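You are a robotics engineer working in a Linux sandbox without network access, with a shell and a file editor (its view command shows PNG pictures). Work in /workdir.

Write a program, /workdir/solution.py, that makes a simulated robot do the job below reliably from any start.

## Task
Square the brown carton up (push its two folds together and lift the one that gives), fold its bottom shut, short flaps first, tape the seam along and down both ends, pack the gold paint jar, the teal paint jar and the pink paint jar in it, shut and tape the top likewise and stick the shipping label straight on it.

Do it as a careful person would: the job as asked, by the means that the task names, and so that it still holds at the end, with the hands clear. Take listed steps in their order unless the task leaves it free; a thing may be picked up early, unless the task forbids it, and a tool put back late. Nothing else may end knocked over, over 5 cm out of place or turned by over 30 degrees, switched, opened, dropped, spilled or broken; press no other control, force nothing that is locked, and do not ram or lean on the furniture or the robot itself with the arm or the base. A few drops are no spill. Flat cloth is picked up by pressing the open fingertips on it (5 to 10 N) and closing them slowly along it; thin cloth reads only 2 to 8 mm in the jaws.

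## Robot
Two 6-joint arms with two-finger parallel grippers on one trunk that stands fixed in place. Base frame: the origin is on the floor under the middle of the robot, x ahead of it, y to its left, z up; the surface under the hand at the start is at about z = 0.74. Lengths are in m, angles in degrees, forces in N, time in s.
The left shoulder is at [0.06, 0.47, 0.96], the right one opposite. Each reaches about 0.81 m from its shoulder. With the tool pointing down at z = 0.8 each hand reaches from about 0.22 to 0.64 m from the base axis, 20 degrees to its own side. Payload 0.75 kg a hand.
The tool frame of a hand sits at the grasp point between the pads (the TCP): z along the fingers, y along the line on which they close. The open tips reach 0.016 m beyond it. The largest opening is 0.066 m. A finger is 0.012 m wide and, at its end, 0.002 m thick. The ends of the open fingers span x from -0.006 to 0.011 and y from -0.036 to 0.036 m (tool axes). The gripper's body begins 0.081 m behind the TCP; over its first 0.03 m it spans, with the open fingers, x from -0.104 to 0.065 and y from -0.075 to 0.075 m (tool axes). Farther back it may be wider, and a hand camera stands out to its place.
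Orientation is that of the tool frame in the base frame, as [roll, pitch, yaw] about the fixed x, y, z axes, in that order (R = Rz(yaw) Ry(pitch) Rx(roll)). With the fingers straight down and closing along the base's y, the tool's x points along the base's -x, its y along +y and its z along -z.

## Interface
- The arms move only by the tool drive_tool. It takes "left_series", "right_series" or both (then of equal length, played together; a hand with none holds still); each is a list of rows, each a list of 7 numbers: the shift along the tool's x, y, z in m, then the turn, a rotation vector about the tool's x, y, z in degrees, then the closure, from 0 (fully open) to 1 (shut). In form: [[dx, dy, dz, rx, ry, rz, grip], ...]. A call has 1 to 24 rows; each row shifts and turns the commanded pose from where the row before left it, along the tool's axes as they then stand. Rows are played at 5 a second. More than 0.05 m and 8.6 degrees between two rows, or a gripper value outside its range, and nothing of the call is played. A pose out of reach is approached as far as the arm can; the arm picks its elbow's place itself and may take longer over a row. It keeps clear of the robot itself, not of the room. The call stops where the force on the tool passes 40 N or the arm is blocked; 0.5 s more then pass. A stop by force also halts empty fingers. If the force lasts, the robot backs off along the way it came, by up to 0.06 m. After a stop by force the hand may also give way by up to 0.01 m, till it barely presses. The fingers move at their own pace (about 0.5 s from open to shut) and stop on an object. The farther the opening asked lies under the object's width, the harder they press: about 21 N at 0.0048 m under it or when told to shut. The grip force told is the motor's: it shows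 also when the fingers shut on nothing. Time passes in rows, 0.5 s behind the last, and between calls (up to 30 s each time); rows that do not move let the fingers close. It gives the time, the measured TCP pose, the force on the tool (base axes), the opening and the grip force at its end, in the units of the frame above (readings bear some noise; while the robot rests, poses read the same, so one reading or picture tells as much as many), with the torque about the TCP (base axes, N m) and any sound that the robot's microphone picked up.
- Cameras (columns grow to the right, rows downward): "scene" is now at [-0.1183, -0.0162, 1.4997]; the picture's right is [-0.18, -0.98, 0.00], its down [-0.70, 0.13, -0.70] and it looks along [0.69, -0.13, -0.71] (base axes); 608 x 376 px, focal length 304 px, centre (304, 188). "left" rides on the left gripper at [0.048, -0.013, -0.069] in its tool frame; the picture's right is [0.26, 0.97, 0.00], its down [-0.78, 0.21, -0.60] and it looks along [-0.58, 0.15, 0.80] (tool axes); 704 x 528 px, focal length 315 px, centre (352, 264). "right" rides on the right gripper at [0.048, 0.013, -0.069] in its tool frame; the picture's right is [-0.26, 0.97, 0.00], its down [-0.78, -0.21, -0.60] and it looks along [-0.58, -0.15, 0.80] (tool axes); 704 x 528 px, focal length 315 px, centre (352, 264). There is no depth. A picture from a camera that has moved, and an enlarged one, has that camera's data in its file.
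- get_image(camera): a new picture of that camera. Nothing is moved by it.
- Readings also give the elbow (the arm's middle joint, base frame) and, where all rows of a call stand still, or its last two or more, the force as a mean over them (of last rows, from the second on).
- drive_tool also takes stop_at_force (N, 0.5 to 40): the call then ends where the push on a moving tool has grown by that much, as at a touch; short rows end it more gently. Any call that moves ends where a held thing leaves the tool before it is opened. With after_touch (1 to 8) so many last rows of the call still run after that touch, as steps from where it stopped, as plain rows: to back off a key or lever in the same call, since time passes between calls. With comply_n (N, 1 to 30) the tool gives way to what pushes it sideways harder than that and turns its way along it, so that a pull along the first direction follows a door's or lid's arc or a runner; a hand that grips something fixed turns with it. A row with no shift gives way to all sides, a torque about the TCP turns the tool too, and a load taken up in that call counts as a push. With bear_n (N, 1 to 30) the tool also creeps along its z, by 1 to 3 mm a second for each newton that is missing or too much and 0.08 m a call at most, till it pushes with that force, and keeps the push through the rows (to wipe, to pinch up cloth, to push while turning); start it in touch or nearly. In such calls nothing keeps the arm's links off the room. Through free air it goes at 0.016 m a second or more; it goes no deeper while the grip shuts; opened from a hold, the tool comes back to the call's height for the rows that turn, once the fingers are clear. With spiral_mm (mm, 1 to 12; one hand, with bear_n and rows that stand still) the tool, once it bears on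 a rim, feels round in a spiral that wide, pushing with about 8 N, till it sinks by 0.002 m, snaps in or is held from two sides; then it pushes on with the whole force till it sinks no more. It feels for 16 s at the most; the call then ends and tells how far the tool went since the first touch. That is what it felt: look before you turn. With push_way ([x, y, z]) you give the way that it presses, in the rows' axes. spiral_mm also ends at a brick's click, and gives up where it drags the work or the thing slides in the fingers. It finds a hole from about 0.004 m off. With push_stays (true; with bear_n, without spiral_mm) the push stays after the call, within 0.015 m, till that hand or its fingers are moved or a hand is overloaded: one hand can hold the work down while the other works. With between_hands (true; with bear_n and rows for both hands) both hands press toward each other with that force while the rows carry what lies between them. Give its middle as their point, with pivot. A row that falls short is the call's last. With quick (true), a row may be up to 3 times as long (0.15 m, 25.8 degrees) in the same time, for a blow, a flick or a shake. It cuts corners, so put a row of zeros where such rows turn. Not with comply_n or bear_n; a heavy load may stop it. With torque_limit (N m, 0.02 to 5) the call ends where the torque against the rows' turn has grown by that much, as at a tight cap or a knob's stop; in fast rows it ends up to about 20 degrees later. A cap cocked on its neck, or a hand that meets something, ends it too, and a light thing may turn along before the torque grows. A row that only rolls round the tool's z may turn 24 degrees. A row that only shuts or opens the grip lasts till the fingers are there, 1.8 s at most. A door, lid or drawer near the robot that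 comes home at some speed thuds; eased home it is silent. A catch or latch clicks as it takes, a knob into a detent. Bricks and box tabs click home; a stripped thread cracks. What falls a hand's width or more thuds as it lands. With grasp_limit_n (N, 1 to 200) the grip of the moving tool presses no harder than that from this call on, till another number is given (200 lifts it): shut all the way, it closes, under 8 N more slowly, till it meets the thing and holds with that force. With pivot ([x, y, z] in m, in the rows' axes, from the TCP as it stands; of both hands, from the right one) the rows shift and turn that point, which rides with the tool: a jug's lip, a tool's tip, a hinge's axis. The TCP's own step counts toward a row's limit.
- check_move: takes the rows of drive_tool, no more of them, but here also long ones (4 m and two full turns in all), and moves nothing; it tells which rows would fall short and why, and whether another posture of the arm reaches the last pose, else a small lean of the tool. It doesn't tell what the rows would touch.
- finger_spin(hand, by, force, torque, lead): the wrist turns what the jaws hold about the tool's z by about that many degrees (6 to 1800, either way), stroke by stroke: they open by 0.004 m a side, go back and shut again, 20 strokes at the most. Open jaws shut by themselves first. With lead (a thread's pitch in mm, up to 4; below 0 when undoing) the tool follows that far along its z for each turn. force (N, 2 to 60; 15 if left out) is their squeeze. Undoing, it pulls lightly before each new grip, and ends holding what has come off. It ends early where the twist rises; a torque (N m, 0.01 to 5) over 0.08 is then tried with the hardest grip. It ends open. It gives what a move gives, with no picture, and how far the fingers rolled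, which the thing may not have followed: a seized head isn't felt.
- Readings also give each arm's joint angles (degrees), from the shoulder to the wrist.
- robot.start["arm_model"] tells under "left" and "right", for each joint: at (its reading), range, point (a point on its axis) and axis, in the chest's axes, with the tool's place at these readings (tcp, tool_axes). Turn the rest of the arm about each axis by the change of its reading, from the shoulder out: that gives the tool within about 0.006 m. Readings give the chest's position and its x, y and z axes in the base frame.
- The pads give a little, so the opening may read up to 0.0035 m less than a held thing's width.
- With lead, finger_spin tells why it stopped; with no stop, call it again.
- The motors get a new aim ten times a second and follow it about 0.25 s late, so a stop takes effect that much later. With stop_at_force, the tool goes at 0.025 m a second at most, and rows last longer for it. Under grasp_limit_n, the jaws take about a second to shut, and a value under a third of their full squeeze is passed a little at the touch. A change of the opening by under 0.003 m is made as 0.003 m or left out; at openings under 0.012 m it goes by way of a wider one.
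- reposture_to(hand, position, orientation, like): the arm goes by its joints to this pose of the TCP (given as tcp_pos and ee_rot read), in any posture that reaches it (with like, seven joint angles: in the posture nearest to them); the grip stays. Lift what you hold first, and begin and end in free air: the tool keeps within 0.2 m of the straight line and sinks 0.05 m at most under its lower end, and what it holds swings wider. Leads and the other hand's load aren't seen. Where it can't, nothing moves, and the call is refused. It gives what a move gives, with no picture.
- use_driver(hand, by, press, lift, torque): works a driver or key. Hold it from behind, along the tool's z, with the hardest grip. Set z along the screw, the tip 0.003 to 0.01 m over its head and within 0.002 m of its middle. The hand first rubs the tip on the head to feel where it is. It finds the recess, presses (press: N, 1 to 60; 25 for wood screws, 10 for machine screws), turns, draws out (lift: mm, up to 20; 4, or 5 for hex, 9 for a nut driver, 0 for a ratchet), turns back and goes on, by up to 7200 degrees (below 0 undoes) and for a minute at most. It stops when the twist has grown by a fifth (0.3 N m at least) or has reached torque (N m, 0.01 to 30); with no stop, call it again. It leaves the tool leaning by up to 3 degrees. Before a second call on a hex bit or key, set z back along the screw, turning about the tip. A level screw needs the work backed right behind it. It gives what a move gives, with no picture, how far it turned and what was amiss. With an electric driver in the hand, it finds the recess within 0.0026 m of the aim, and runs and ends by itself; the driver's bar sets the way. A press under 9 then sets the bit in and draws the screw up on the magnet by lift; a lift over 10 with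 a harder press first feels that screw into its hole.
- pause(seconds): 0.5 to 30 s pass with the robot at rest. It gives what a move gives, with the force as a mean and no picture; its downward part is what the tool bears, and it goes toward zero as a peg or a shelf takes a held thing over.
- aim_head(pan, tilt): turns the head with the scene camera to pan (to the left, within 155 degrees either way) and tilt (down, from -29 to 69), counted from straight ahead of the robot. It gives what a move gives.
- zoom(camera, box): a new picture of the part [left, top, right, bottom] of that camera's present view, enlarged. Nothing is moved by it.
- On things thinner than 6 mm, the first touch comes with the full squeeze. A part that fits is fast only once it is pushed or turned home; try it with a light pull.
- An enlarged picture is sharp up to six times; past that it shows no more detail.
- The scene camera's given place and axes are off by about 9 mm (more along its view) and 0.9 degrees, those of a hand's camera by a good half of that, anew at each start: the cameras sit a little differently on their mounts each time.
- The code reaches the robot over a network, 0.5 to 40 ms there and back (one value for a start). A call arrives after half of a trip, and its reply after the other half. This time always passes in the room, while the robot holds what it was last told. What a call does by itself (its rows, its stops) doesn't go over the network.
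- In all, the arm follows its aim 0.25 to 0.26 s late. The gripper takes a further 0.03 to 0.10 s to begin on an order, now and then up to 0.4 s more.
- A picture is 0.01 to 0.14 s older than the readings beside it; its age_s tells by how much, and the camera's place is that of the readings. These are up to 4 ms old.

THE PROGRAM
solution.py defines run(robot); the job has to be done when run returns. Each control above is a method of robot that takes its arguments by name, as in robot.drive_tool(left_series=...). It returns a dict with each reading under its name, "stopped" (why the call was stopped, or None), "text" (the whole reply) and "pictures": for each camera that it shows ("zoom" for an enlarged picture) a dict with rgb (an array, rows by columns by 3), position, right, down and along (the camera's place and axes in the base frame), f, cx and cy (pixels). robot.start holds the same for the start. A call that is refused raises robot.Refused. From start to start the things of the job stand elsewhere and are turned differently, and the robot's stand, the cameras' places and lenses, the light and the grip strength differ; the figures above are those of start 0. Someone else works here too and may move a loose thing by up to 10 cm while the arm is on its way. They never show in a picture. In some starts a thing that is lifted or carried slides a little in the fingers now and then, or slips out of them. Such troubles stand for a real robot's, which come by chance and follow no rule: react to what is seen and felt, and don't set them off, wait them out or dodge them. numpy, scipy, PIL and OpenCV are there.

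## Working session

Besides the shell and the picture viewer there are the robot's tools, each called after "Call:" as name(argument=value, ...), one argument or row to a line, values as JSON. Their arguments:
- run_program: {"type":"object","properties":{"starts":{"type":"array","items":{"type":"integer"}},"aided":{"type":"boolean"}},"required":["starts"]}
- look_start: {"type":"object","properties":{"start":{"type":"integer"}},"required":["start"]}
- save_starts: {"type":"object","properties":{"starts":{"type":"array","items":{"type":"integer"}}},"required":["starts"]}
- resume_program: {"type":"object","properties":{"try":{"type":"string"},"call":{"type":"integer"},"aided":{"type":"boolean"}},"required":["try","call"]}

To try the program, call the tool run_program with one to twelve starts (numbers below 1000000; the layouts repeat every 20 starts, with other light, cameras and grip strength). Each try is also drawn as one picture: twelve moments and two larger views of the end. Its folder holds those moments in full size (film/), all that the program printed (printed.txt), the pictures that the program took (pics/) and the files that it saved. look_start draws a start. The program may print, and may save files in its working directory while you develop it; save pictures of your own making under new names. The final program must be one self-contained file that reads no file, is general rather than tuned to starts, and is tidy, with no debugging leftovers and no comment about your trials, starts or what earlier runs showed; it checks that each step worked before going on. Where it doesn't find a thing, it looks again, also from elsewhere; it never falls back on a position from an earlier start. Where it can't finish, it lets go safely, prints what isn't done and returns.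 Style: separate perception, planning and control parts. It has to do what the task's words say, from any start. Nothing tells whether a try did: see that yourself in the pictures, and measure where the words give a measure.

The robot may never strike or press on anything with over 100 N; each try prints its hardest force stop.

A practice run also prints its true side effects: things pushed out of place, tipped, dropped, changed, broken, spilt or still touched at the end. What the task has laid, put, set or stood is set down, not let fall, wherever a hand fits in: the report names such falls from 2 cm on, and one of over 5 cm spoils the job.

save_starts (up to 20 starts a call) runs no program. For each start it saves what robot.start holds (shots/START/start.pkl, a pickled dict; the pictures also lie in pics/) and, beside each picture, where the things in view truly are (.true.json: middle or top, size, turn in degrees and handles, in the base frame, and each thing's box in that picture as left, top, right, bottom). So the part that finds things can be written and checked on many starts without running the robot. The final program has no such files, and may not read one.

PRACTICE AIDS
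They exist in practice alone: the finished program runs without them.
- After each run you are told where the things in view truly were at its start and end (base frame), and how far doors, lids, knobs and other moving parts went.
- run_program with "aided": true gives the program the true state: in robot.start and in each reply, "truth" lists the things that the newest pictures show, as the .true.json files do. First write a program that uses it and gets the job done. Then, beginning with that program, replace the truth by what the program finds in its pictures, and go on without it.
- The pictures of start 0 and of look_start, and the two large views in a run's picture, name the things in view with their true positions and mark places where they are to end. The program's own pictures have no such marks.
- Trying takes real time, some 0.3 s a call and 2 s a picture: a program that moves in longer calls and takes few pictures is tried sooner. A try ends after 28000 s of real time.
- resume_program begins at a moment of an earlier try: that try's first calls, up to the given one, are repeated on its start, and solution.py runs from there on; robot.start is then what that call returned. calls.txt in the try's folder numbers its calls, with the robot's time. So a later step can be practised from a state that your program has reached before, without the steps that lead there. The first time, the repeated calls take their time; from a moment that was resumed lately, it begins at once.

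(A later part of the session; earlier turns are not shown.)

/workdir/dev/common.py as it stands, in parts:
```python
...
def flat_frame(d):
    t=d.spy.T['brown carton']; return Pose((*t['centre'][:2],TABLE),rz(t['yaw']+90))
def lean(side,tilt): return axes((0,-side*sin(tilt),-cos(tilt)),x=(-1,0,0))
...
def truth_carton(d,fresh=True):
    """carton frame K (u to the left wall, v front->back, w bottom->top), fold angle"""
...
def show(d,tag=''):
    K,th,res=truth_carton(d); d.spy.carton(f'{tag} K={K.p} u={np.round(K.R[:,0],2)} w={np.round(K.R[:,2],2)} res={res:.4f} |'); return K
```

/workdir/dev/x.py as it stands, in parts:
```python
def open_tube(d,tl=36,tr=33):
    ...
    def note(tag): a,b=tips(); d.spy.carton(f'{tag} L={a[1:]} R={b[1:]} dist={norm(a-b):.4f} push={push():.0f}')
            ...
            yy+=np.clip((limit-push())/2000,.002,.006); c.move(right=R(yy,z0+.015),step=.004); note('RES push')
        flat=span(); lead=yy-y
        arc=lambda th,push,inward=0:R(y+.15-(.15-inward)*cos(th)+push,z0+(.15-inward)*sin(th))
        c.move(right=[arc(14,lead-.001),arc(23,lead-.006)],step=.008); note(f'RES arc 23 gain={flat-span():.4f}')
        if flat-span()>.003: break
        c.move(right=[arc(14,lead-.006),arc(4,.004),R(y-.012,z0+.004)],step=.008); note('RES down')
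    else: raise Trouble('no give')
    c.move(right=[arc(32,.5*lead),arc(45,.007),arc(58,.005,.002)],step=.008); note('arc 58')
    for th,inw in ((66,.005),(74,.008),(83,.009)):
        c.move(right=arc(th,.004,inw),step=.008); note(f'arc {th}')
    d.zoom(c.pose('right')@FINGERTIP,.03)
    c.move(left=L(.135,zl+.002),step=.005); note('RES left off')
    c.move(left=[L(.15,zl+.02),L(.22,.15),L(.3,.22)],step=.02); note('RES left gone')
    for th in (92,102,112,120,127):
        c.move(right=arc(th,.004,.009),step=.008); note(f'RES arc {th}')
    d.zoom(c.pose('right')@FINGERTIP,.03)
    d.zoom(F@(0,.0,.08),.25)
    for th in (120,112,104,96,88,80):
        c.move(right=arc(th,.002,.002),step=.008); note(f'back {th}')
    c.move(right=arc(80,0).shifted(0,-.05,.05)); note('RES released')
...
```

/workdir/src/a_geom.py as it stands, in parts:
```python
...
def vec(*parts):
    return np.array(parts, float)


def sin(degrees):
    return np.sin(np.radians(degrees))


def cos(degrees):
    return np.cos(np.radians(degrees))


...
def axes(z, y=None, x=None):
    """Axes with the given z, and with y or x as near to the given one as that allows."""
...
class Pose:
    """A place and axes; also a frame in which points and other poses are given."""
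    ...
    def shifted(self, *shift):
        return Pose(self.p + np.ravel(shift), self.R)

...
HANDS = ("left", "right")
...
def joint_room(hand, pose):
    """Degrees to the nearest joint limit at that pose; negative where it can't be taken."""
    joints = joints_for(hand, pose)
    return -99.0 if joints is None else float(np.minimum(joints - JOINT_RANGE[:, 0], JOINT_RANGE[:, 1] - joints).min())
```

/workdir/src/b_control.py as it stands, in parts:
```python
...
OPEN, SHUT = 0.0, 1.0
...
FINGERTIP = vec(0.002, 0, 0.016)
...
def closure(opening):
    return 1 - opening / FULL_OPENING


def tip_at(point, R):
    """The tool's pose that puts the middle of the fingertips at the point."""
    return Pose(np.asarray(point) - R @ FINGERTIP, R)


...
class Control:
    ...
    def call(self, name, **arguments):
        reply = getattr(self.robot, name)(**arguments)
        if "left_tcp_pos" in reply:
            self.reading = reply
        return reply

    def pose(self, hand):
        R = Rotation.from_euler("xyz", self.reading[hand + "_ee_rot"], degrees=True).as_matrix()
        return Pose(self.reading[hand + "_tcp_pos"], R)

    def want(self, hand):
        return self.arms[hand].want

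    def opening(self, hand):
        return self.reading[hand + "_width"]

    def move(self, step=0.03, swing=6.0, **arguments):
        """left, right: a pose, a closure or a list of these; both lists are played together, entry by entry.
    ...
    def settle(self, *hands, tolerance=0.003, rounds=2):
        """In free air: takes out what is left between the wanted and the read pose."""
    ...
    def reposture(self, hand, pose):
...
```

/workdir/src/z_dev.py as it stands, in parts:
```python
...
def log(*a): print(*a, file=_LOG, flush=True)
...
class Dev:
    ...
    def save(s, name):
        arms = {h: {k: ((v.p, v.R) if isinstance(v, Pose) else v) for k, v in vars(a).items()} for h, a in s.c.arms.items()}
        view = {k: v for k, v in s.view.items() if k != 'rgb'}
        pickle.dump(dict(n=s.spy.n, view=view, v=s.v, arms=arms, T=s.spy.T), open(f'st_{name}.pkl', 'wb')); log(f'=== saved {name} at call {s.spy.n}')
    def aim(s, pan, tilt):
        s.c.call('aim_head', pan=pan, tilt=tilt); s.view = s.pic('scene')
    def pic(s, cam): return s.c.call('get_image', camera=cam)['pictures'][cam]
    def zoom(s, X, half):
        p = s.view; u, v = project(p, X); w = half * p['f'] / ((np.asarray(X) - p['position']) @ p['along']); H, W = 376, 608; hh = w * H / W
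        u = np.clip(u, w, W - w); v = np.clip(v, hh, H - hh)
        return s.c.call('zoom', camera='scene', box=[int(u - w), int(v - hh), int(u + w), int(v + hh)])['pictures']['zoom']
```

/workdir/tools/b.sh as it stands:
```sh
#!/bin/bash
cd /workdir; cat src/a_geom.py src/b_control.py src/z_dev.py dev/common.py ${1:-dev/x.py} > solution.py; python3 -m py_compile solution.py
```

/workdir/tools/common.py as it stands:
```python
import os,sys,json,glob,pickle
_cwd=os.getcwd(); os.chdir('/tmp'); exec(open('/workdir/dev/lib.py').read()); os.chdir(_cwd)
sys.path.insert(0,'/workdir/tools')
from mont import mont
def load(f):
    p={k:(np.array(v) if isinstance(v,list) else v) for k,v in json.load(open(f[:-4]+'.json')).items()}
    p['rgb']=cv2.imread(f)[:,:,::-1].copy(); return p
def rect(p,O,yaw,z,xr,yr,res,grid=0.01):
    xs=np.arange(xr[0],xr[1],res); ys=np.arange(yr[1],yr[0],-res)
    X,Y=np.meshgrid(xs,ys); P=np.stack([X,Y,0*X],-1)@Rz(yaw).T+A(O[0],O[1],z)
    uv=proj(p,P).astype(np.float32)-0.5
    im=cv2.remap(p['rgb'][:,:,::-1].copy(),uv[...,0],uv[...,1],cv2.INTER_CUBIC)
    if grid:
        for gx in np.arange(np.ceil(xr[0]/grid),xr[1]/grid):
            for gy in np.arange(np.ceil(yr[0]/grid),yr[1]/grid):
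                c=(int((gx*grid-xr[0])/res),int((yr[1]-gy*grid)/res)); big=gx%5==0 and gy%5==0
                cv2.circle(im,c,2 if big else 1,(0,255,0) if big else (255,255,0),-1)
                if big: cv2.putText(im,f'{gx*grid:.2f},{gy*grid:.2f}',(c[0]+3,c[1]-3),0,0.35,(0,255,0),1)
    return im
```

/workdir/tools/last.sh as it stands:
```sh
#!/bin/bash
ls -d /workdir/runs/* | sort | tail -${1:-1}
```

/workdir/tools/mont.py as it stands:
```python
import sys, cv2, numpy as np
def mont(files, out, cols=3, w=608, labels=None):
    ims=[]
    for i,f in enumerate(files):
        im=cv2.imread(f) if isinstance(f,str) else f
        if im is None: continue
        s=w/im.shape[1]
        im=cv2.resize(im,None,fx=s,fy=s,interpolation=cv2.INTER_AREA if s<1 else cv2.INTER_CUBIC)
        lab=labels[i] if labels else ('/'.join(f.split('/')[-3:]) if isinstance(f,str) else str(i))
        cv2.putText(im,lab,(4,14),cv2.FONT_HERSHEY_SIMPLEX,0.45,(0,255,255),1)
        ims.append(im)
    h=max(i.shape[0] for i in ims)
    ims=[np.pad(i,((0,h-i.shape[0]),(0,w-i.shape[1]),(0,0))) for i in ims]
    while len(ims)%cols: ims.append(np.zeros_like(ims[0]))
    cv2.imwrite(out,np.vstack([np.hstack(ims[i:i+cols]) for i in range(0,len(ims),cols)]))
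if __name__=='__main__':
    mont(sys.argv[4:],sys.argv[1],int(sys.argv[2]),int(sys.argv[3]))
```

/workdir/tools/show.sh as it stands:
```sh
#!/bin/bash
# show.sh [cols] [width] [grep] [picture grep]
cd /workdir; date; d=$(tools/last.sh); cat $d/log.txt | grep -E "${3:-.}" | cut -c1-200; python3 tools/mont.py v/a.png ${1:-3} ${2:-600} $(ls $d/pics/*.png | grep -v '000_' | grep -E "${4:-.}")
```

```bash
cd /workdir
python3 - <<'E'
s=open('/workdir/dev/opening.py').read()
i=s.index("    d.zoom(c.pose('right')@FINGERTIP,.03)\n    c.move(left=L(.135")
s=s[:i]+'''    c.move(right=[arc(th,.002,.005) for th in (75,67,59,51,43)]+[arc(35,-.006,.003)],step=.006); note('RES released')
    c.move(left=[L(.135,zl+.004),L(.15,zl+.03),L(.24,.2)],right=[arc(35,-.05),arc(35,-.08).shifted(0,0,.12)],step=.02); note('RES away')
'''
open('/workdir/dev/opening.py','w').write(s)
E
cat > dev/run.py <<'E'
def overbend(d,tops=(112,122,130),phi=50):
    c=d.c; K,th0,_=truth_carton(d)
    B=K@(vec(-.11,0,0)-.075*vec(-cos(th0),sin(th0),0))
    def grip(th,back=0,lift=0):
        s,n=vec(-cos(th),sin(th),0),vec(sin(th),cos(th),0); z=cos(phi)*vec(0,0,1)-sin(phi)*s
        return Pose(B+K.R@(.095*s-.00175*n+(0,lift,-.119+.014)-back*z),K.R@axes(z,y=n))
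    log('room',[round(joint_room('right',grip(t))) for t in (th0,70,90,110,130)])
    c.reposture('right',grip(th0,.09)); c.move(right=[closure(.05),grip(th0,.04)]); c.settle('right'); show(d,'before')
    d.pic('right')
    c.move(right=grip(th0),step=.01); show(d,'in'); d.pic('right'); c.move(right=SHUT); show(d,'shut')
    now=th0
    for top in tops:
        for th in list(np.arange(now+12,top,12))+[top]:
            c.move(right=grip(th,0,.002),step=.008,swing=4); show(d,f'cmd {th:.0f}')
        if top==tops[-1]: d.zoom(K.p,.25)
        c.move(right=[grip(t,0,.002) for t in np.linspace(top,90,6)[1:]],step=.008,swing=4); show(d,'cmd 90')
        c.move(right=[grip(90),OPEN]); show(d,f'RES open after {top}'); c.call('pause',seconds=3); show(d,'RES later'); now=90
        if top!=tops[-1]: c.move(right=SHUT)
    c.move(right=grip(90,.1)); show(d,'RES out'); d.zoom(K.p,.25)
def run(robot):
    d=Dev(robot,'/workdir/runs/026_start10/st_clear.pkl'); c=d.c
    d.aim(-5,50)
    open_tube(d); d.save('opened'); d.zoom(flat_frame(d).p,.25)
    overbend(d); d.save('square')
E
cat dev/opening.py dev/run.py > dev/x.py; tools/b.sh
```

```text
(no output)
```

Call:
resume_program(
  try="runs/026_start10",
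  call=9,
  aided=true,
)

```text
start 10: the program crashed; ended at 64 s after 29 calls; force stops 0; side effects: none; picture: runs/032_start10/film.png
truly, at the start (base frame, m): brown carton middle [0.402, 0.021, 0.742], turned -88.0 degrees; gold paint jar middle [0.402, 0.213, 0.772], turned -104.0 degrees; brown carton inside top [0.36, 0.02, 0.818], turned -88.0 degrees; teal paint jar middle [0.441, 0.288, 0.772], turned -21.0 degrees; pink paint jar middle [0.544, 0.166, 0.772], turned 41.0 degrees; shipping label middle [0.601, 0.278, 0.815], turned -87.0 degrees; brown carton back bottom flap middle [0.32, -0.131, 0.751], turned to 0.0 degrees (shut 90.0, open 0.0); brown carton back wall middle [0.406, -0.129, 0.751], turned to 178.0 degrees (shut 90.0, open 0.0); brown carton front bottom flap middle [0.316, 0.019, 0.742], turned to 0.0 degrees (shut 90.0, open 0.0); brown carton left bottom flap middle [0.319, 0.054, 0.748], turned to 0.0 degrees (shut 90.0, open 0.0); brown carton left wall middle [0.401, 0.056, 0.748], turned to 2.0 degrees (shut 90.0, open 0.0); brown carton back top flap middle [0.492, -0.127, 0.751], turned to 0.0 degrees (shut 90.0, open 0.0); brown carton front top flap middle [0.488, 0.023, 0.742], turned to 0.0 degrees (shut 90.0, open 0.0); brown carton left top flap middle [0.484, 0.058, 0.748], turned to 0.0 degrees (shut 90.0, open 0.0); purple t-shirt middle [0.449, 0.453, 0.761], its own corners (two of the hem, then the upper outer ends) [[0.406, 0.445, 0.745], [0.392, 0.472, 0.742], [0.435, 0.408, 0.741], [0.392, 0.527, 0.741]], the middle of its top edge [0.488, 0.442, 0.746], 27% lying open; label feeder middle [0.627, 0.279, 0.777], turned -87.0 degrees
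truly, at the end (base frame, m): brown carton middle [0.404, 0.022, 0.742], turned -89.0 degrees; gold paint jar middle [0.337, 0.337, 0.772], turned -93.0 degrees; brown carton inside top [0.362, 0.021, 0.818], turned -89.0 degrees; teal paint jar middle [0.502, 0.326, 0.772], turned -21.0 degrees; pink paint jar middle [0.544, 0.166, 0.772], turned 41.0 degrees; shipping label middle [0.601, 0.278, 0.815], turned -87.0 degrees; brown carton right wall middle [0.409, -0.155, 0.777], turned to 28.0 degrees (shut 90.0, open 0.0); brown carton back wall middle [0.407, -0.11, 0.816], turned to 152.0 degrees (shut 90.0, open 0.0); red tape gun middle [0.489, -0.407, 0.769], turned 4.0 degrees; brown carton right bottom flap middle [0.326, -0.157, 0.777], turned to -0.0 degrees (shut 90.0, open 0.0); brown carton right top flap middle [0.491, -0.153, 0.777], turned to -0.0 degrees (shut 90.0, open 0.0); brown carton back bottom flap middle [0.321, -0.112, 0.816], turned to 0.0 degrees (shut 90.0, open 0.0); brown carton left wall middle [0.403, 0.067, 0.781], turned to 28.0 degrees (shut 90.0, open 0.0); brown carton back top flap middle [0.494, -0.108, 0.816], turned to 0.0 degrees (shut 90.0, open 0.0); purple t-shirt middle [0.449, 0.453, 0.761], its own corners (two of the hem, then the upper outer ends) [[0.406, 0.445, 0.745], [0.392, 0.472, 0.742], [0.435, 0.408, 0.741], [0.392, 0.527, 0.741]], the middle of its top edge [0.488, 0.442, 0.746], 27% lying open; brown carton left bottom flap middle [0.321, 0.065, 0.781], turned to 0.0 degrees (shut 90.0, open 0.0)
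truly, parts that move: brown carton back bottom flap turns from 90 (shut) to 0 (open) degrees: 0 at the start, 0 to 0 on the way, 0 at the end; brown carton back wall turns from 90 (shut) to 0 (open) degrees: 178 at the start, 96.8 to 178 on the way, 152 at the end; brown carton front bottom flap turns from 90 (shut) to 0 (open) degrees: 0 at the start, 0 to 0.2 on the way, 0.2 at the end; brown carton left bottom flap turns from 90 (shut) to 0 (open) degrees: 0 at the start, 0 to 0 on the way, 0 at the end; brown carton left wall turns from 90 (shut) to 0 (open) degrees: 2 at the start, 2 to 83.2 on the way, 28 at the end; brown carton back top flap turns from 90 (shut) to 0 (open) degrees: 0 at the start, 0 to 0 on the way, 0 at the end; brown carton front top flap turns from 90 (shut) to 0 (open) degrees: 0 at the start, 0 to 0 on the way, 0 at the end; brown carton left top flap turns from 90 (shut) to 0 (open) degrees: 0 at the start, 0 to 0 on the way, 0 at the end
Traceback (most recent call last):
  File "solution.py", line 421, in run
    overbend(d); d.save('square')
    ~~~~~~~~^^^
  File "solution.py", line 405, in overbend
    c.reposture('right',grip(th0,.09)); c.move(right=[closure(.05),grip(th0,.04)]); c.settle('right'); show(d,'before')
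    ~~~~~~~~~~~^^^^^^^^^^^^^^^^^^^^^^^
  File "solution.py", line 265, in reposture
    self.call("reposture_to", hand=hand, position=pose.p.tolist(), orientation=orientation.tolist(),
    ~~~~~~~~~^^^^^^^^^^^^^^^^^^^^^^^^^^^^^^^^^^^^^^^^^^^^^^^^^^^^^^^^^^^^^^^^^^^^^^^^^^^^^^^^^^^^^^^
  File "solution.py", line 205, in call
    reply = getattr(self.robot, name)(**arguments)
  File "solution.py", line 285, in f
    r = getattr(s._r, name)(**kw); s.n += 1; s.upd(r)
Refused: it found no way there; nothing moved
```

```bash
cd /workdir && tools/show.sh 2 600 'TRUTH|room \[|saved|!!'
```

```text
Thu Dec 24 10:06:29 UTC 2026
   TRUTH RES touch 0.007 L=[ 0.1112 -0.0001] R=[-0.261   0.0053] dist=0.3722 push=8 bw=178 lw=2 rw=2
   TRUTH RES touch 0.007 L=[ 0.1109 -0.    ] R=[-0.2614  0.0073] dist=0.3723 push=9 bw=178 lw=2 rw=2
   TRUTH RES push L=[ 0.113  -0.0001] R=[-0.2585  0.0211] dist=0.3721 push=15 bw=178 lw=2 rw=2
   TRUTH RES push L=[ 0.1139 -0.0001] R=[-0.2572  0.0201] dist=0.3717 push=16 bw=173 lw=7 rw=7
   TRUTH RES push L=[ 0.1146 -0.0002] R=[-0.2562  0.02  ] dist=0.3713 push=20 bw=173 lw=7 rw=7
   TRUTH RES arc 23 gain=0.0068 L=[ 0.1145 -0.0002] R=[-0.2441  0.0652] dist=0.3645 push=10 bw=155 lw=25 rw=25
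   TRUTH arc 58 L=[ 0.1143 -0.0002] R=[-0.1886  0.1344] dist=0.3315 push=4 bw=122 lw=58 rw=58
   TRUTH arc 66 L=[ 0.1142 -0.0002] R=[-0.1693  0.1401] dist=0.3164 push=7 bw=112 lw=68 rw=68
   TRUTH arc 74 L=[ 0.1143 -0.0002] R=[-0.1499  0.1473] dist=0.3026 push=8 bw=104 lw=76 rw=76
   TRUTH arc 83 L=[ 0.1143 -0.0002] R=[-0.1324  0.1504] dist=0.2890 push=16 bw=97 lw=83 rw=83
   TRUTH RES released L=[0.1142 0.0003] R=[-0.2383  0.0933] dist=0.3646 push=-1 bw=152 lw=28 rw=28
   TRUTH RES away L=[0.2397 0.1913] R=[-0.3149  0.2158] dist=0.5552 push=-1 bw=152 lw=28 rw=28
=== saved opened at call 36
room [0, 17, 45, 32, 14]
```

View /workdir/v/a.png

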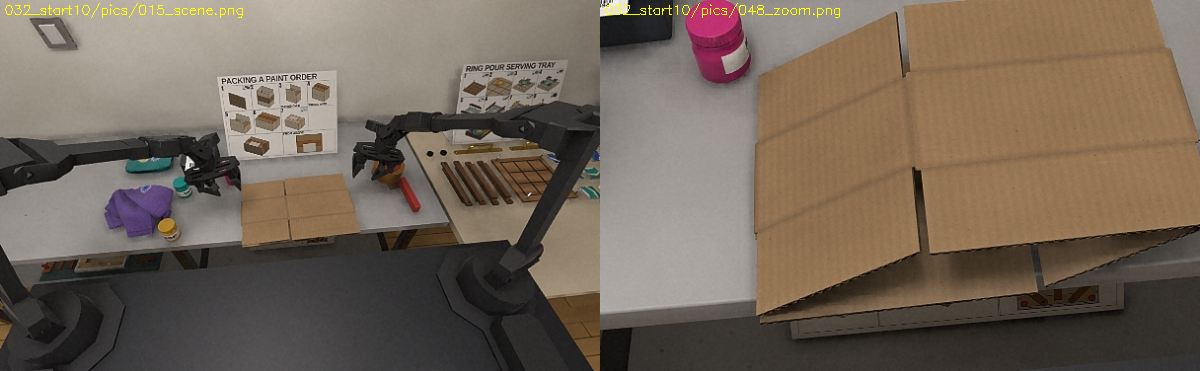

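```bash
cd /workdir && python3 - <<'E'
s=open('/workdir/dev/opening.py').read()
i=s.index("    c.move(right=[arc(th,.002,.005) for th in (75")
s=s[:i]+'''    for hold in (0,10,30,60):
        for k in range(hold//10): c.call('pause',seconds=10)
        c.move(right=[arc(th,.002,.005) for th in (75,67,59,51,43)]+[arc(35,-.006,.003),arc(30,-.012,.003)],step=.006); note(f'RES released after {hold}')
        c.call('pause',seconds=10); note('RES 10 s later')
        c.move(right=[arc(th,.004,i) for th,i in ((40,.005),(50,.005),(58,.005),(66,.006),(74,.008),(83,.009))],step=.006); note('RES up')
'''
open('/workdir/dev/x.py','w').write(s+'''
def run(robot):
    d=Dev(robot,'/workdir/runs/026_start10/st_clear.pkl'); c=d.c
    d.aim(-5,50)
    open_tube(d); d.save('held')
''')
E
tools/b.sh; grep -E "TRUTH|t=" runs/009_start14/log.txt | cut -c1-150 | tail -40
```

```text
#3 t=3.4  l p=[0.384  0.0115 0.8796] e=[-1.  -1.8  7.3] r=[-0.2 -0.6 -0.6] F=[0.3, 0.0, 3.1] w=0.0 g=24.4
#3 t=3.4  r p=[ 0.3615 -0.4054  0.8776] e=[1.5 3.3 4.2] r=[ 0.4 -1.   0.3] F=[1.3, 0.0, 3.8] w=0.0 g=24.2
#4 t=4.9  l p=[0.3856 0.0108 0.7808] e=[ 0.6 -2.5  8.5] r=[-0.6 -0.3 -0.3] F=[-3.2, 3.5, 6.1] w=0.0 g=23.9
#4 t=4.9  r p=[ 0.3629 -0.4055  0.777 ] e=[2.9 3.2 3.6] r=[ 1.  -0.6 -0.1] F=[0.0, -1.3, 4.3] w=0.0 g=23.9
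#5 t=7.2  l p=[0.3841 0.0058 0.7517] e=[ 4.1 -7.5 19.4] r=[-1.5 -2.3 -1.4] F=[-8.1, 6.4, 17.0] w=0.0 g=23.6
#5 t=7.2  r p=[ 0.3603 -0.4047  0.7509] e=[0.3 4.  9.5] r=[ 1.2 -0.8  0.2] F=[-12.1, -6.9, 26.5] w=0.0 g=24.7
#6 t=9.2  l p=[ 0.3711 -0.0109  0.7453] e=[6.1 1.8 9. ] r=[-0.7 -0.2  0.5] F=[-4.3, 11.1, 9.7] w=0.0 g=23.7
#7 t=10.5  r p=[ 0.3591 -0.4051  0.7671] e=[-0.9  3.6 -6.8] r=[ 1.   0.5 -0.2] F=[7.8, -1.9, -8.4] w=0.0 g=24.5
#8 t=12.0  r p=[ 0.3605 -0.4059  0.7533] e=[0.5 2.8 2.4] r=[ 0.7 -0.6  0.1] F=[-2.9, -2.8, 4.1] w=0.0 g=24.0
#9 t=12.7 settle r p=[ 0.3582 -0.4062  0.7526] e=[-1.3  5.3  1.1] r=[ 1.  -0.1 -0.2] F=[-6.0, 0.4, 3.0] w=0.0 g=24.1
#10 t=15.0  r p=[ 0.3656 -0.4019  0.752 ] e=[  6.1 -28.4  -2.5] r=[-1.  -1.  -2.1] F=[2.3, -2.2, 2.6] w=0.0 g=0.0
   TRUTH push 0.003 C[0.381, -0.128, 0.742] yaw-88.0 tilt0 in[0.339, -0.129, 0.819] lw=2 ltf=0 bw=178 lbf=0 bbf=0 ftf=0 fbf=0 btf=0
#12 t=17.3  r p=[ 0.3662 -0.3968  0.769 ] e=[  6.7 -29.3  -7.5] r=[-2.  -0.6 -2.5] F=[0.8, -36.3, -4.2] w=0.0 g=0.0
   TRUTH lift 0.003 C[0.382, -0.126, 0.742] yaw-89.0 tilt0 in[0.34, -0.127, 0.818] lw=8 ltf=0 bw=172 lbf=0 bbf=0 ftf=0 fbf=0 btf=0
```

Call:
resume_program(
  try="runs/026_start10",
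  call=9,
  aided=true,
)

```text
start 10: the program ran to its end; ended at 255 s after 55 calls; force stops 0; side effects: order carton is still touched; picture: runs/033_start10/film.png
truly, at the start (base frame, m): brown carton middle [0.402, 0.021, 0.742], turned -88.0 degrees; gold paint jar middle [0.402, 0.213, 0.772], turned -104.0 degrees; brown carton inside top [0.36, 0.02, 0.818], turned -88.0 degrees; teal paint jar middle [0.441, 0.288, 0.772], turned -21.0 degrees; pink paint jar middle [0.544, 0.166, 0.772], turned 41.0 degrees; shipping label middle [0.601, 0.278, 0.815], turned -87.0 degrees; brown carton back bottom flap middle [0.32, -0.131, 0.751], turned to 0.0 degrees (shut 90.0, open 0.0); brown carton back wall middle [0.406, -0.129, 0.751], turned to 178.0 degrees (shut 90.0, open 0.0); brown carton front bottom flap middle [0.316, 0.019, 0.742], turned to 0.0 degrees (shut 90.0, open 0.0); brown carton left bottom flap middle [0.319, 0.054, 0.748], turned to 0.0 degrees (shut 90.0, open 0.0); brown carton left wall middle [0.401, 0.056, 0.748], turned to 2.0 degrees (shut 90.0, open 0.0); brown carton back top flap middle [0.492, -0.127, 0.751], turned to 0.0 degrees (shut 90.0, open 0.0); brown carton front top flap middle [0.488, 0.023, 0.742], turned to 0.0 degrees (shut 90.0, open 0.0); brown carton left top flap middle [0.484, 0.058, 0.748], turned to 0.0 degrees (shut 90.0, open 0.0); purple t-shirt middle [0.449, 0.453, 0.761], its own corners (two of the hem, then the upper outer ends) [[0.406, 0.445, 0.745], [0.392, 0.472, 0.742], [0.435, 0.408, 0.741], [0.392, 0.527, 0.741]], the middle of its top edge [0.488, 0.442, 0.746], 27% lying open; label feeder middle [0.627, 0.279, 0.777], turned -87.0 degrees
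truly, at the end (base frame, m): gold paint jar middle [0.337, 0.337, 0.772], turned -93.0 degrees; brown carton inside top [0.362, 0.017, 0.818], turned -88.0 degrees; teal paint jar middle [0.502, 0.326, 0.772], turned -21.0 degrees; pink paint jar middle [0.544, 0.166, 0.772], turned 41.0 degrees; shipping label middle [0.601, 0.278, 0.815], turned -87.0 degrees; brown carton left wall middle [0.402, 0.063, 0.78], turned to 27.6 degrees (shut 90.0, open 0.0); brown carton back wall middle [0.407, -0.114, 0.815], turned to 152.4 degrees (shut 90.0, open 0.0); brown carton left bottom flap middle [0.32, 0.061, 0.78], turned to 0.0 degrees (shut 90.0, open 0.0); brown carton back bottom flap middle [0.321, -0.117, 0.815], turned to 0.0 degrees (shut 90.0, open 0.0); brown carton left top flap middle [0.485, 0.065, 0.78], turned to 0.0 degrees (shut 90.0, open 0.0); brown carton back top flap middle [0.494, -0.112, 0.815], turned to 0.0 degrees (shut 90.0, open 0.0); brown carton front bottom flap middle [0.317, 0.016, 0.742], turned to 0.2 degrees (shut 90.0, open 0.0); brown carton right bottom flap middle [0.326, -0.161, 0.777], turned to -0.0 degrees (shut 90.0, open 0.0); brown carton front top flap middle [0.49, 0.021, 0.742], turned to 0.0 degrees (shut 90.0, open 0.0); label feeder middle [0.627, 0.279, 0.777], turned -87.0 degrees; purple t-shirt middle [0.449, 0.453, 0.761], its own corners (two of the hem, then the upper outer ends) [[0.406, 0.445, 0.745], [0.392, 0.472, 0.742], [0.435, 0.408, 0.741], [0.392, 0.527, 0.741]], the middle of its top edge [0.488, 0.442, 0.746], 27% lying open
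truly, parts that move: brown carton back bottom flap turns from 90 (shut) to 0 (open) degrees: 0 at the start, 0 to 0 on the way, 0 at the end; brown carton back wall turns from 90 (shut) to 0 (open) degrees: 178 at the start, 97 to 178 on the way, 152.4 at the end; brown carton front bottom flap turns from 90 (shut) to 0 (open) degrees: 0 at the start, 0 to 0.3 on the way, 0.2 at the end; brown carton left bottom flap turns from 90 (shut) to 0 (open) degrees: 0 at the start, 0 to 0 on the way, 0 at the end; brown carton left wall turns from 90 (shut) to 0 (open) degrees: 2 at the start, 2 to 83 on the way, 27.6 at the end; brown carton back top flap turns from 90 (shut) to 0 (open) degrees: 0 at the start, 0 to 0 on the way, 0 at the end; brown carton front top flap turns from 90 (shut) to 0 (open) degrees: 0 at the start, 0 to 0 on the way, 0 at the end; brown carton left top flap turns from 90 (shut) to 0 (open) degrees: 0 at the start, 0 to 0 on the way, 0 at the end
```

```bash
cd /workdir && tools/show.sh 2 600 'RES (rel|10|up|arc)|arc 83|saved|!!'
```

```text
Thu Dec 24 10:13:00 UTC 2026
   TRUTH RES arc 23 gain=0.0068 L=[ 0.1156 -0.0004] R=[-0.2428  0.0653] dist=0.3644 push=11 bw=155 lw=25 rw=25
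   TRUTH arc 83 L=[ 0.1153 -0.0004] R=[-0.1319  0.1509] dist=0.2899 push=15 bw=97 lw=83 rw=83
   TRUTH RES released after 0 L=[ 0.1103 -0.0001] R=[-0.2499  0.0814] dist=0.3693 push=-1 bw=152 lw=28 rw=28
   TRUTH RES 10 s later L=[ 0.1102 -0.0002] R=[-0.2514  0.079 ] dist=0.3702 push=1 bw=152 lw=28 rw=28
   TRUTH RES up L=[ 0.1102 -0.0002] R=[-0.1253  0.1469] dist=0.2777 push=6 bw=152 lw=28 rw=28
   TRUTH RES released after 10 L=[ 0.1102 -0.0002] R=[-0.2506  0.0814] dist=0.3700 push=-0 bw=152 lw=28 rw=28
   TRUTH RES 10 s later L=[ 0.1102 -0.0002] R=[-0.2518  0.0792] dist=0.3706 push=0 bw=152 lw=28 rw=28
   TRUTH RES up L=[ 0.1102 -0.0002] R=[-0.1252  0.146 ] dist=0.2771 push=8 bw=152 lw=28 rw=28
   TRUTH RES released after 30 L=[ 0.1102 -0.0002] R=[-0.2503  0.0812] dist=0.3696 push=-1 bw=152 lw=28 rw=28
   TRUTH RES 10 s later L=[ 0.1102 -0.0002] R=[-0.2517  0.0791] dist=0.3706 push=1 bw=152 lw=28 rw=28
   TRUTH RES up L=[ 0.1101 -0.0002] R=[-0.1246  0.1468] dist=0.2769 push=8 bw=152 lw=28 rw=28
   TRUTH RES released after 60 L=[ 0.1101 -0.0002] R=[-0.2483  0.0806] dist=0.3674 push=-1 bw=152 lw=28 rw=28
   TRUTH RES 10 s later L=[ 0.1101 -0.0002] R=[-0.2496  0.0783] dist=0.3683 push=-0 bw=152 lw=28 rw=28
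   TRUTH RES up L=[ 0.1101 -0.0002] R=[-0.1243  0.1465] dist=0.2766 push=7 bw=152 lw=28 rw=28
=== saved held at call 64
```

```bash
cd /workdir
python3 - <<'E'
s=open('/workdir/dev/opening.py').read()
i=s.index("    for th,inw in ((66")
s=s[:i]+'''    c.move(right=[arc(66,.003,.003),arc(74,.002,.003),arc(80,.002,.003)],step=.008); note('RES arc 80')
    stop=lambda th,s,tilt:F@tip_at((x0,.1115-s*cos(th)+.002*sin(th),zl+s*sin(th)),lean(1,tilt))
    for s,t in ((.015,42),(.035,50),(.06,58)):
        c.move(left=stop(80,s,t),step=.006); note(f'RES slide {s}'); show(d)
    d.zoom(F@(0,0,.08),.25)
    both=lambda ths:c.move(left=[stop(t,.06,58) for t in ths],right=[arc(t,.002,.004) for t in ths],step=.008)
    for top,hold in ((115,0),(115,30),(128,0),(136,0)):
        for th in (92,104,top):
            both([th]); note(f'RES both {th}')
        if hold: c.call('pause',seconds=hold); note('RES held')
        if top==128: d.zoom(F@(0,0,.08),.25)
        both(list(np.arange(top-8,68,-8.))); note(f'RES back from {top}'); show(d)
'''
open('/workdir/dev/x.py','w').write(s+'''
def run(robot):
    d=Dev(robot,'/workdir/runs/026_start10/st_clear.pkl'); c=d.c
    d.aim(-5,50)
    open_tube(d); d.save('held')
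''')
E
tools/b.sh
```

```text
(no output)
```

Call:
resume_program(
  try="runs/026_start10",
  call=9,
  aided=true,
)

```text
start 10: the program ran to its end; ended at 127 s after 46 calls; force stops 0; side effects: order carton left is still touched; picture: runs/034_start10/film.png
truly, at the start (base frame, m): brown carton middle [0.402, 0.021, 0.742], turned -88.0 degrees; gold paint jar middle [0.402, 0.213, 0.772], turned -104.0 degrees; brown carton inside top [0.36, 0.02, 0.818], turned -88.0 degrees; teal paint jar middle [0.441, 0.288, 0.772], turned -21.0 degrees; pink paint jar middle [0.544, 0.166, 0.772], turned 41.0 degrees; shipping label middle [0.601, 0.278, 0.815], turned -87.0 degrees; brown carton back bottom flap middle [0.32, -0.131, 0.751], turned to 0.0 degrees (shut 90.0, open 0.0); brown carton back wall middle [0.406, -0.129, 0.751], turned to 178.0 degrees (shut 90.0, open 0.0); brown carton front bottom flap middle [0.316, 0.019, 0.742], turned to 0.0 degrees (shut 90.0, open 0.0); brown carton left bottom flap middle [0.319, 0.054, 0.748], turned to 0.0 degrees (shut 90.0, open 0.0); brown carton left wall middle [0.401, 0.056, 0.748], turned to 2.0 degrees (shut 90.0, open 0.0); brown carton back top flap middle [0.492, -0.127, 0.751], turned to 0.0 degrees (shut 90.0, open 0.0); brown carton front top flap middle [0.488, 0.023, 0.742], turned to 0.0 degrees (shut 90.0, open 0.0); brown carton left top flap middle [0.484, 0.058, 0.748], turned to 0.0 degrees (shut 90.0, open 0.0); purple t-shirt middle [0.449, 0.453, 0.761], its own corners (two of the hem, then the upper outer ends) [[0.406, 0.445, 0.745], [0.392, 0.472, 0.742], [0.435, 0.408, 0.741], [0.392, 0.527, 0.741]], the middle of its top edge [0.488, 0.442,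 0.746], 27% lying open; label feeder middle [0.627, 0.279, 0.777], turned -87.0 degrees
truly, at the end (base frame, m): brown carton middle [0.397, 0.06, 0.742], turned -87.0 degrees; gold paint jar middle [0.337, 0.337, 0.772], turned -93.0 degrees; brown carton inside top [0.355, 0.058, 0.818], turned -87.0 degrees; teal paint jar middle [0.502, 0.326, 0.772], turned -21.0 degrees; pink paint jar middle [0.544, 0.166, 0.772], turned 41.0 degrees; shipping label middle [0.601, 0.278, 0.815], turned -87.0 degrees; brown carton left wall middle [0.394, 0.114, 0.793], turned to 39.7 degrees (shut 90.0, open 0.0); brown carton left bottom flap middle [0.312, 0.109, 0.793], turned to 0.0 degrees (shut 90.0, open 0.0); brown carton left top flap middle [0.477, 0.119, 0.793], turned to 0.0 degrees (shut 90.0, open 0.0); brown carton back wall middle [0.404, -0.055, 0.841], turned to 140.3 degrees (shut 90.0, open 0.0); brown carton right wall middle [0.408, -0.108, 0.79], turned to 39.7 degrees (shut 90.0, open 0.0); brown carton front bottom flap middle [0.311, 0.055, 0.742], turned to 0.0 degrees (shut 90.0, open 0.0); brown carton back bottom flap middle [0.318, -0.06, 0.841], turned to 0.0 degrees (shut 90.0, open 0.0); brown carton back top flap middle [0.491, -0.05, 0.841], turned to 0.0 degrees (shut 90.0, open 0.0); brown carton right bottom flap middle [0.325, -0.113, 0.79], turned to -0.0 degrees (shut 90.0, open 0.0); brown carton right top flap middle [0.49, -0.103, 0.79], turned to -0.0 degrees (shut 90.0, open 0.0)
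truly, parts that move: brown carton back bottom flap turns from 90 (shut) to 0 (open) degrees: 0 at the start, 0 to 0 on the way, 0 at the end; brown carton back wall turns from 90 (shut) to 0 (open) degrees: 178 at the start, 64.1 to 178 on the way, 140.3 at the end; brown carton front bottom flap turns from 90 (shut) to 0 (open) degrees: 0 at the start, 0 to 0 on the way, 0 at the end; brown carton left bottom flap turns from 90 (shut) to 0 (open) degrees: 0 at the start, 0 to 0 on the way, 0 at the end; brown carton left wall turns from 90 (shut) to 0 (open) degrees: 2 at the start, 2 to 115.9 on the way, 39.7 at the end; brown carton back top flap turns from 90 (shut) to 0 (open) degrees: 0 at the start, 0 to 0 on the way, 0 at the end; brown carton front top flap turns from 90 (shut) to 0 (open) degrees: 0 at the start, 0 to 0.1 on the way, 0.1 at the end; brown carton left top flap turns from 90 (shut) to 0 (open) degrees: 0 at the start, 0 to 0 on the way, 0 at the end
```

```bash
cd /workdir && tools/show.sh 2 600 'RES [^tp]|K=|saved|!!' zoom
```

```text
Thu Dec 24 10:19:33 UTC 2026
   TRUTH RES arc 23 gain=0.0066 L=[ 0.1152 -0.0001] R=[-0.243   0.0654] dist=0.3642 push=12 bw=155 lw=25 rw=25
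   TRUTH RES arc 80 L=[ 0.1149 -0.0001] R=[-0.1388  0.1528] dist=0.2963 push=8 bw=100 lw=80 rw=80
   TRUTH RES slide 0.015 L=[0.114  0.0096] R=[-0.1378  0.1526] dist=0.2897 push=7 bw=98 lw=82 rw=82
   TRUTH  K=[0.3995 0.009  0.8242] u=[-0.06  1.    0.04] w=[ 1.    0.06 -0.02] res=0.0007 | bw=98 lw=82 rw=82
   TRUTH RES slide 0.035 L=[0.1106 0.0302] R=[-0.1376  0.1528] dist=0.2769 push=5 bw=92 lw=88 rw=88
   TRUTH  K=[0.3985 0.0078 0.8333] u=[-0.07  0.99  0.12] w=[ 1.    0.07 -0.02] res=0.0005 | bw=92 lw=88 rw=88
   TRUTH RES slide 0.06 L=[0.1057 0.0549] R=[-0.1373  0.153 ] dist=0.2621 push=7 bw=86 lw=94 rw=94
   TRUTH  K=[0.3979 0.0058 0.8455] u=[-0.07  0.97  0.23] w=[ 1.    0.08 -0.03] res=0.0009 | bw=86 lw=94 rw=94
   TRUTH RES both 92 L=[0.1182 0.0557] R=[-0.1069  0.1528] dist=0.2452 push=10 C[0.396, 0.031, 0.769] yaw-85.0 tilt14 bw=78 lw=102 rw=102
   TRUTH RES both 104 L=[0.1293 0.0544] R=[-0.0756  0.1517] dist=0.2269 push=9 C[0.397, 0.04, 0.767] yaw-84.0 tilt13 bw=70 lw=110 rw=110
   TRUTH RES both 115 L=[0.1428 0.0514] R=[-0.0525  0.145 ] dist=0.2166 push=13 C[0.399, 0.035, 0.757] yaw-85.0 tilt8 bw=64 lw=116 rw=116
   TRUTH RES back from 115 L=[0.0975 0.0594] R=[-0.1471  0.1501] dist=0.2609 push=-7 C[0.399, 0.017, 0.742] yaw-86.0 tilt0 bw=123 lw=57 rw=57
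   TRUTH  K=[ 0.4011 -0.0238  0.8062] u=[-0.06  1.   -0.  ] w=[ 1.    0.06 -0.  ] res=0.0006 | C[0.399, 0.017, 0.742] yaw-86.0 tilt0 bw=123 lw=57 rw=57
   TRUTH RES both 92 L=[0.116  0.0578] R=[-0.1066  0.1527] dist=0.2420 push=8 C[0.399, 0.017, 0.742] yaw-86.0 tilt0 bw=123 lw=57 rw=57
   TRUTH RES both 104 L=[0.1278 0.0577] R=[-0.0756  0.1494] dist=0.2231 push=8 C[0.399, 0.017, 0.742] yaw-86.0 tilt0 bw=123 lw=57 rw=57
   TRUTH RES both 115 L=[0.14   0.0544] R=[-0.0493  0.141 ] dist=0.2082 push=9 C[0.399, 0.017, 0.742] yaw-86.0 tilt0 bw=123 lw=57 rw=57
   TRUTH RES held L=[0.1412 0.0519] R=[-0.0468  0.1399] dist=0.2076 push=1 C[0.399, 0.017, 0.742] yaw-86.0 tilt0 bw=123 lw=57 rw=57
   TRUTH RES back from 115 L=[0.0976 0.0596] R=[-0.1474  0.1508] dist=0.2614 push=-7 C[0.399, 0.017, 0.742] yaw-86.0 tilt0 bw=123 lw=57 rw=57
   TRUTH  K=[ 0.4011 -0.0238  0.8062] u=[-0.06  1.   -0.  ] w=[ 1.    0.06 -0.  ] res=0.0006 | C[0.399, 0.017, 0.742] yaw-86.0 tilt0 bw=123 lw=57 rw=57
   TRUTH RES both 92 L=[0.1164 0.0576] R=[-0.1065  0.1537] dist=0.2427 push=7 C[0.399, 0.017, 0.742] yaw-86.0 tilt0 bw=123 lw=57 rw=57
   TRUTH RES both 104 L=[0.1291 0.057 ] R=[-0.0756  0.1493] dist=0.2246 push=8 C[0.399, 0.017, 0.742] yaw-86.0 tilt0 bw=123 lw=57 rw=57
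   TRUTH RES both 128 L=[0.1506 0.0474] R=[-0.0217  0.1233] dist=0.1882 push=10 C[0.398, 0.044, 0.742] yaw-86.0 tilt0 bw=129 lw=51 rw=51
   TRUTH RES back from 128 L=[0.0952 0.0591] R=[-0.1549  0.1477] dist=0.2653 push=-6 C[0.398, 0.043, 0.742] yaw-86.0 tilt0 bw=131 lw=49 rw=49
   TRUTH  K=[ 0.4007 -0.0055  0.8005] u=[-0.06  1.    0.  ] w=[ 1.    0.06 -0.  ] res=0.0008 | C[0.398, 0.043, 0.742] yaw-86.0 tilt0 bw=131 lw=49 rw=49
   TRUTH RES both 92 L=[0.1168 0.0589] R=[-0.1067  0.1534] dist=0.2427 push=6 C[0.398, 0.043, 0.742] yaw-86.0 tilt0 bw=131 lw=49 rw=49
   TRUTH RES both 104 L=[0.1279 0.0573] R=[-0.0765  0.15  ] dist=0.2245 push=7 C[0.398, 0.043, 0.742] yaw-86.0 tilt0 bw=131 lw=49 rw=49
   TRUTH RES both 136 L=[0.1568 0.0419] R=[-0.0072  0.1093] dist=0.1773 push=10 C[0.397, 0.064, 0.742] yaw-87.0 tilt0 bw=136 lw=44 rw=44
   TRUTH RES back from 136 L=[0.0947 0.0598] R=[-0.1555  0.148 ] dist=0.2654 push=-7 C[0.397, 0.06, 0.742] yaw-87.0 tilt0 bw=140 lw=40 rw=40
   TRUTH  K=[0.4007 0.0026 0.7915] u=[-0.06  1.    0.  ] w=[1.   0.06 0.  ] res=0.0008 | C[0.397, 0.06, 0.742] yaw-87.0 tilt0 bw=140 lw=40 rw=40
=== saved held at call 55
```

View /workdir/v/a.png

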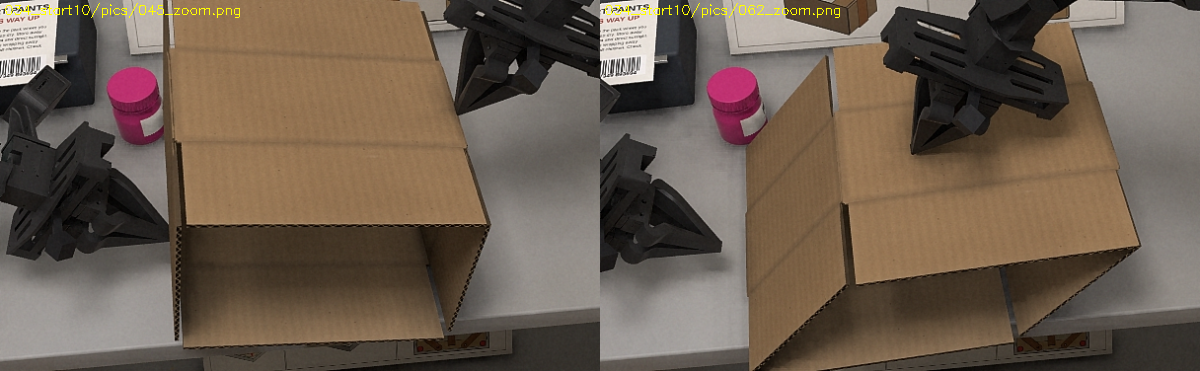

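```bash
cd /workdir
grep -n -B2 "back from 115" runs/034_start10/log.txt | head -4
cat >> dev/common.py <<'E'
def fresh_dev(robot,shut=HANDS,aim=(-5,50)):
    d=Dev(robot)
    for h in shut: d.c.arms[h].grip=SHUT
    d.aim(*aim); return d
E
python3 - <<'E'
s=open('/workdir/dev/run.py').read()
s=s[:s.index('def run')].replace("(112,122,130)","(112,126,140,152)")
s=s.replace("np.linspace(top,90,6)[1:]],step=.008,swing=4); show(d,'cmd 90')","np.linspace(top,90,8)[1:]],step=.008,swing=4); show(d,'cmd 90')")
open('/workdir/dev/x.py','w').write(s+'''
def run(robot):
    d=fresh_dev(robot); c=d.c
    c.move(left=c.want('left').shifted(0,.08,.12),right=c.want('right').shifted(0,-.08,.08))
    overbend(d); d.save('square')
''')
E
tools/b.sh
```

```text
52-#40 t=65.0 l p=[0.397 0.132 0.816] e=[2 0 1] r=[0 0 0] F=[-5  3  6] w=0.0 g=17 room=37
53-#40 t=65.0 r p=[ 0.406 -0.135  0.908] e=[1 1 1] r=[0 0 0] F=[ 8  7 -3] w=0.0 g=16 room=51
54:   TRUTH RES back from 115 L=[0.0975 0.0594] R=[-0.1471  0.1501] dist=0.2609 push=-7 C[0.399, 0.017, 0.742] yaw-86.0 tilt0 bw=123 lw=57 rw=57
--
```

Call:
resume_program(
  try="runs/034_start10",
  call=40,
  aided=true,
)

```text
start 10: the program ran to its end; ended at 129 s after 46 calls; force stops 0; side effects: none; picture: runs/035_start10/film.png
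truly, at the start (base frame, m): brown carton middle [0.402, 0.021, 0.742], turned -88.0 degrees; gold paint jar middle [0.402, 0.213, 0.772], turned -104.0 degrees; brown carton inside top [0.36, 0.02, 0.818], turned -88.0 degrees; teal paint jar middle [0.441, 0.288, 0.772], turned -21.0 degrees; pink paint jar middle [0.544, 0.166, 0.772], turned 41.0 degrees; shipping label middle [0.601, 0.278, 0.815], turned -87.0 degrees; brown carton back bottom flap middle [0.32, -0.131, 0.751], turned to 0.0 degrees (shut 90.0, open 0.0); brown carton back wall middle [0.406, -0.129, 0.751], turned to 178.0 degrees (shut 90.0, open 0.0); brown carton front bottom flap middle [0.316, 0.019, 0.742], turned to 0.0 degrees (shut 90.0, open 0.0); brown carton left bottom flap middle [0.319, 0.054, 0.748], turned to 0.0 degrees (shut 90.0, open 0.0); brown carton left wall middle [0.401, 0.056, 0.748], turned to 2.0 degrees (shut 90.0, open 0.0); brown carton back top flap middle [0.492, -0.127, 0.751], turned to 0.0 degrees (shut 90.0, open 0.0); brown carton front top flap middle [0.488, 0.023, 0.742], turned to 0.0 degrees (shut 90.0, open 0.0); brown carton left top flap middle [0.484, 0.058, 0.748], turned to 0.0 degrees (shut 90.0, open 0.0); purple t-shirt middle [0.449, 0.453, 0.761], its own corners (two of the hem, then the upper outer ends) [[0.406, 0.445, 0.745], [0.392, 0.472, 0.742], [0.435, 0.408, 0.741], [0.392, 0.527, 0.741]], the middle of its top edge [0.488, 0.442, 0.746], 27% lying open; label feeder middle [0.627, 0.279, 0.777], turned -87.0 degrees
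truly, at the end (base frame, m): brown carton middle [0.422, -0.002, 0.742], turned -88.0 degrees; gold paint jar middle [0.337, 0.337, 0.772], turned -93.0 degrees; brown carton inside top [0.38, -0.003, 0.818], turned -88.0 degrees; teal paint jar middle [0.502, 0.326, 0.772], turned -21.0 degrees; pink paint jar middle [0.544, 0.166, 0.772], turned 41.0 degrees; shipping label middle [0.601, 0.278, 0.815], turned -87.0 degrees; brown carton right bottom flap middle [0.345, -0.173, 0.791], turned to 0.2 degrees (shut 90.0, open 0.0); brown carton back bottom flap middle [0.339, -0.119, 0.843], turned to -0.2 degrees (shut 90.0, open 0.0); brown carton right wall middle [0.427, -0.171, 0.791], turned to 40.3 degrees (shut 90.0, open 0.0); brown carton left wall middle [0.42, 0.052, 0.794], turned to 40.3 degrees (shut 90.0, open 0.0); brown carton left bottom flap middle [0.338, 0.049, 0.794], turned to 0.0 degrees (shut 90.0, open 0.0); brown carton back wall middle [0.426, -0.116, 0.843], turned to 139.7 degrees (shut 90.0, open 0.0); brown carton left top flap middle [0.503, 0.055, 0.794], turned to 0.0 degrees (shut 90.0, open 0.0); brown carton front bottom flap middle [0.336, -0.005, 0.742], turned to 0.5 degrees (shut 90.0, open 0.0); brown carton right top flap middle [0.51, -0.168, 0.791], turned to -0.0 degrees (shut 90.0, open 0.0); label feeder middle [0.627, 0.279, 0.777], turned -87.0 degrees
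truly, parts that move: brown carton back bottom flap turns from 90 (shut) to 0 (open) degrees: 0 at the start, -0.2 to 0 on the way, -0.2 at the end; brown carton back wall turns from 90 (shut) to 0 (open) degrees: 178 at the start, 64.1 to 178 on the way, 139.7 at the end; brown carton front bottom flap turns from 90 (shut) to 0 (open) degrees: 0 at the start, 0 to 0.6 on the way, 0.5 at the end; brown carton left bottom flap turns from 90 (shut) to 0 (open) degrees: 0 at the start, 0 to 0 on the way, 0 at the end; brown carton left wall turns from 90 (shut) to 0 (open) degrees: 2 at the start, 2 to 115.9 on the way, 40.3 at the end; brown carton back top flap turns from 90 (shut) to 0 (open) degrees: 0 at the start, 0 to 0 on the way, 0 at the end; brown carton front top flap turns from 90 (shut) to 0 (open) degrees: 0 at the start, 0 to 0.1 on the way, 0.1 at the end; brown carton left top flap turns from 90 (shut) to 0 (open) degrees: 0 at the start, 0 to 0 on the way, 0 at the end
```

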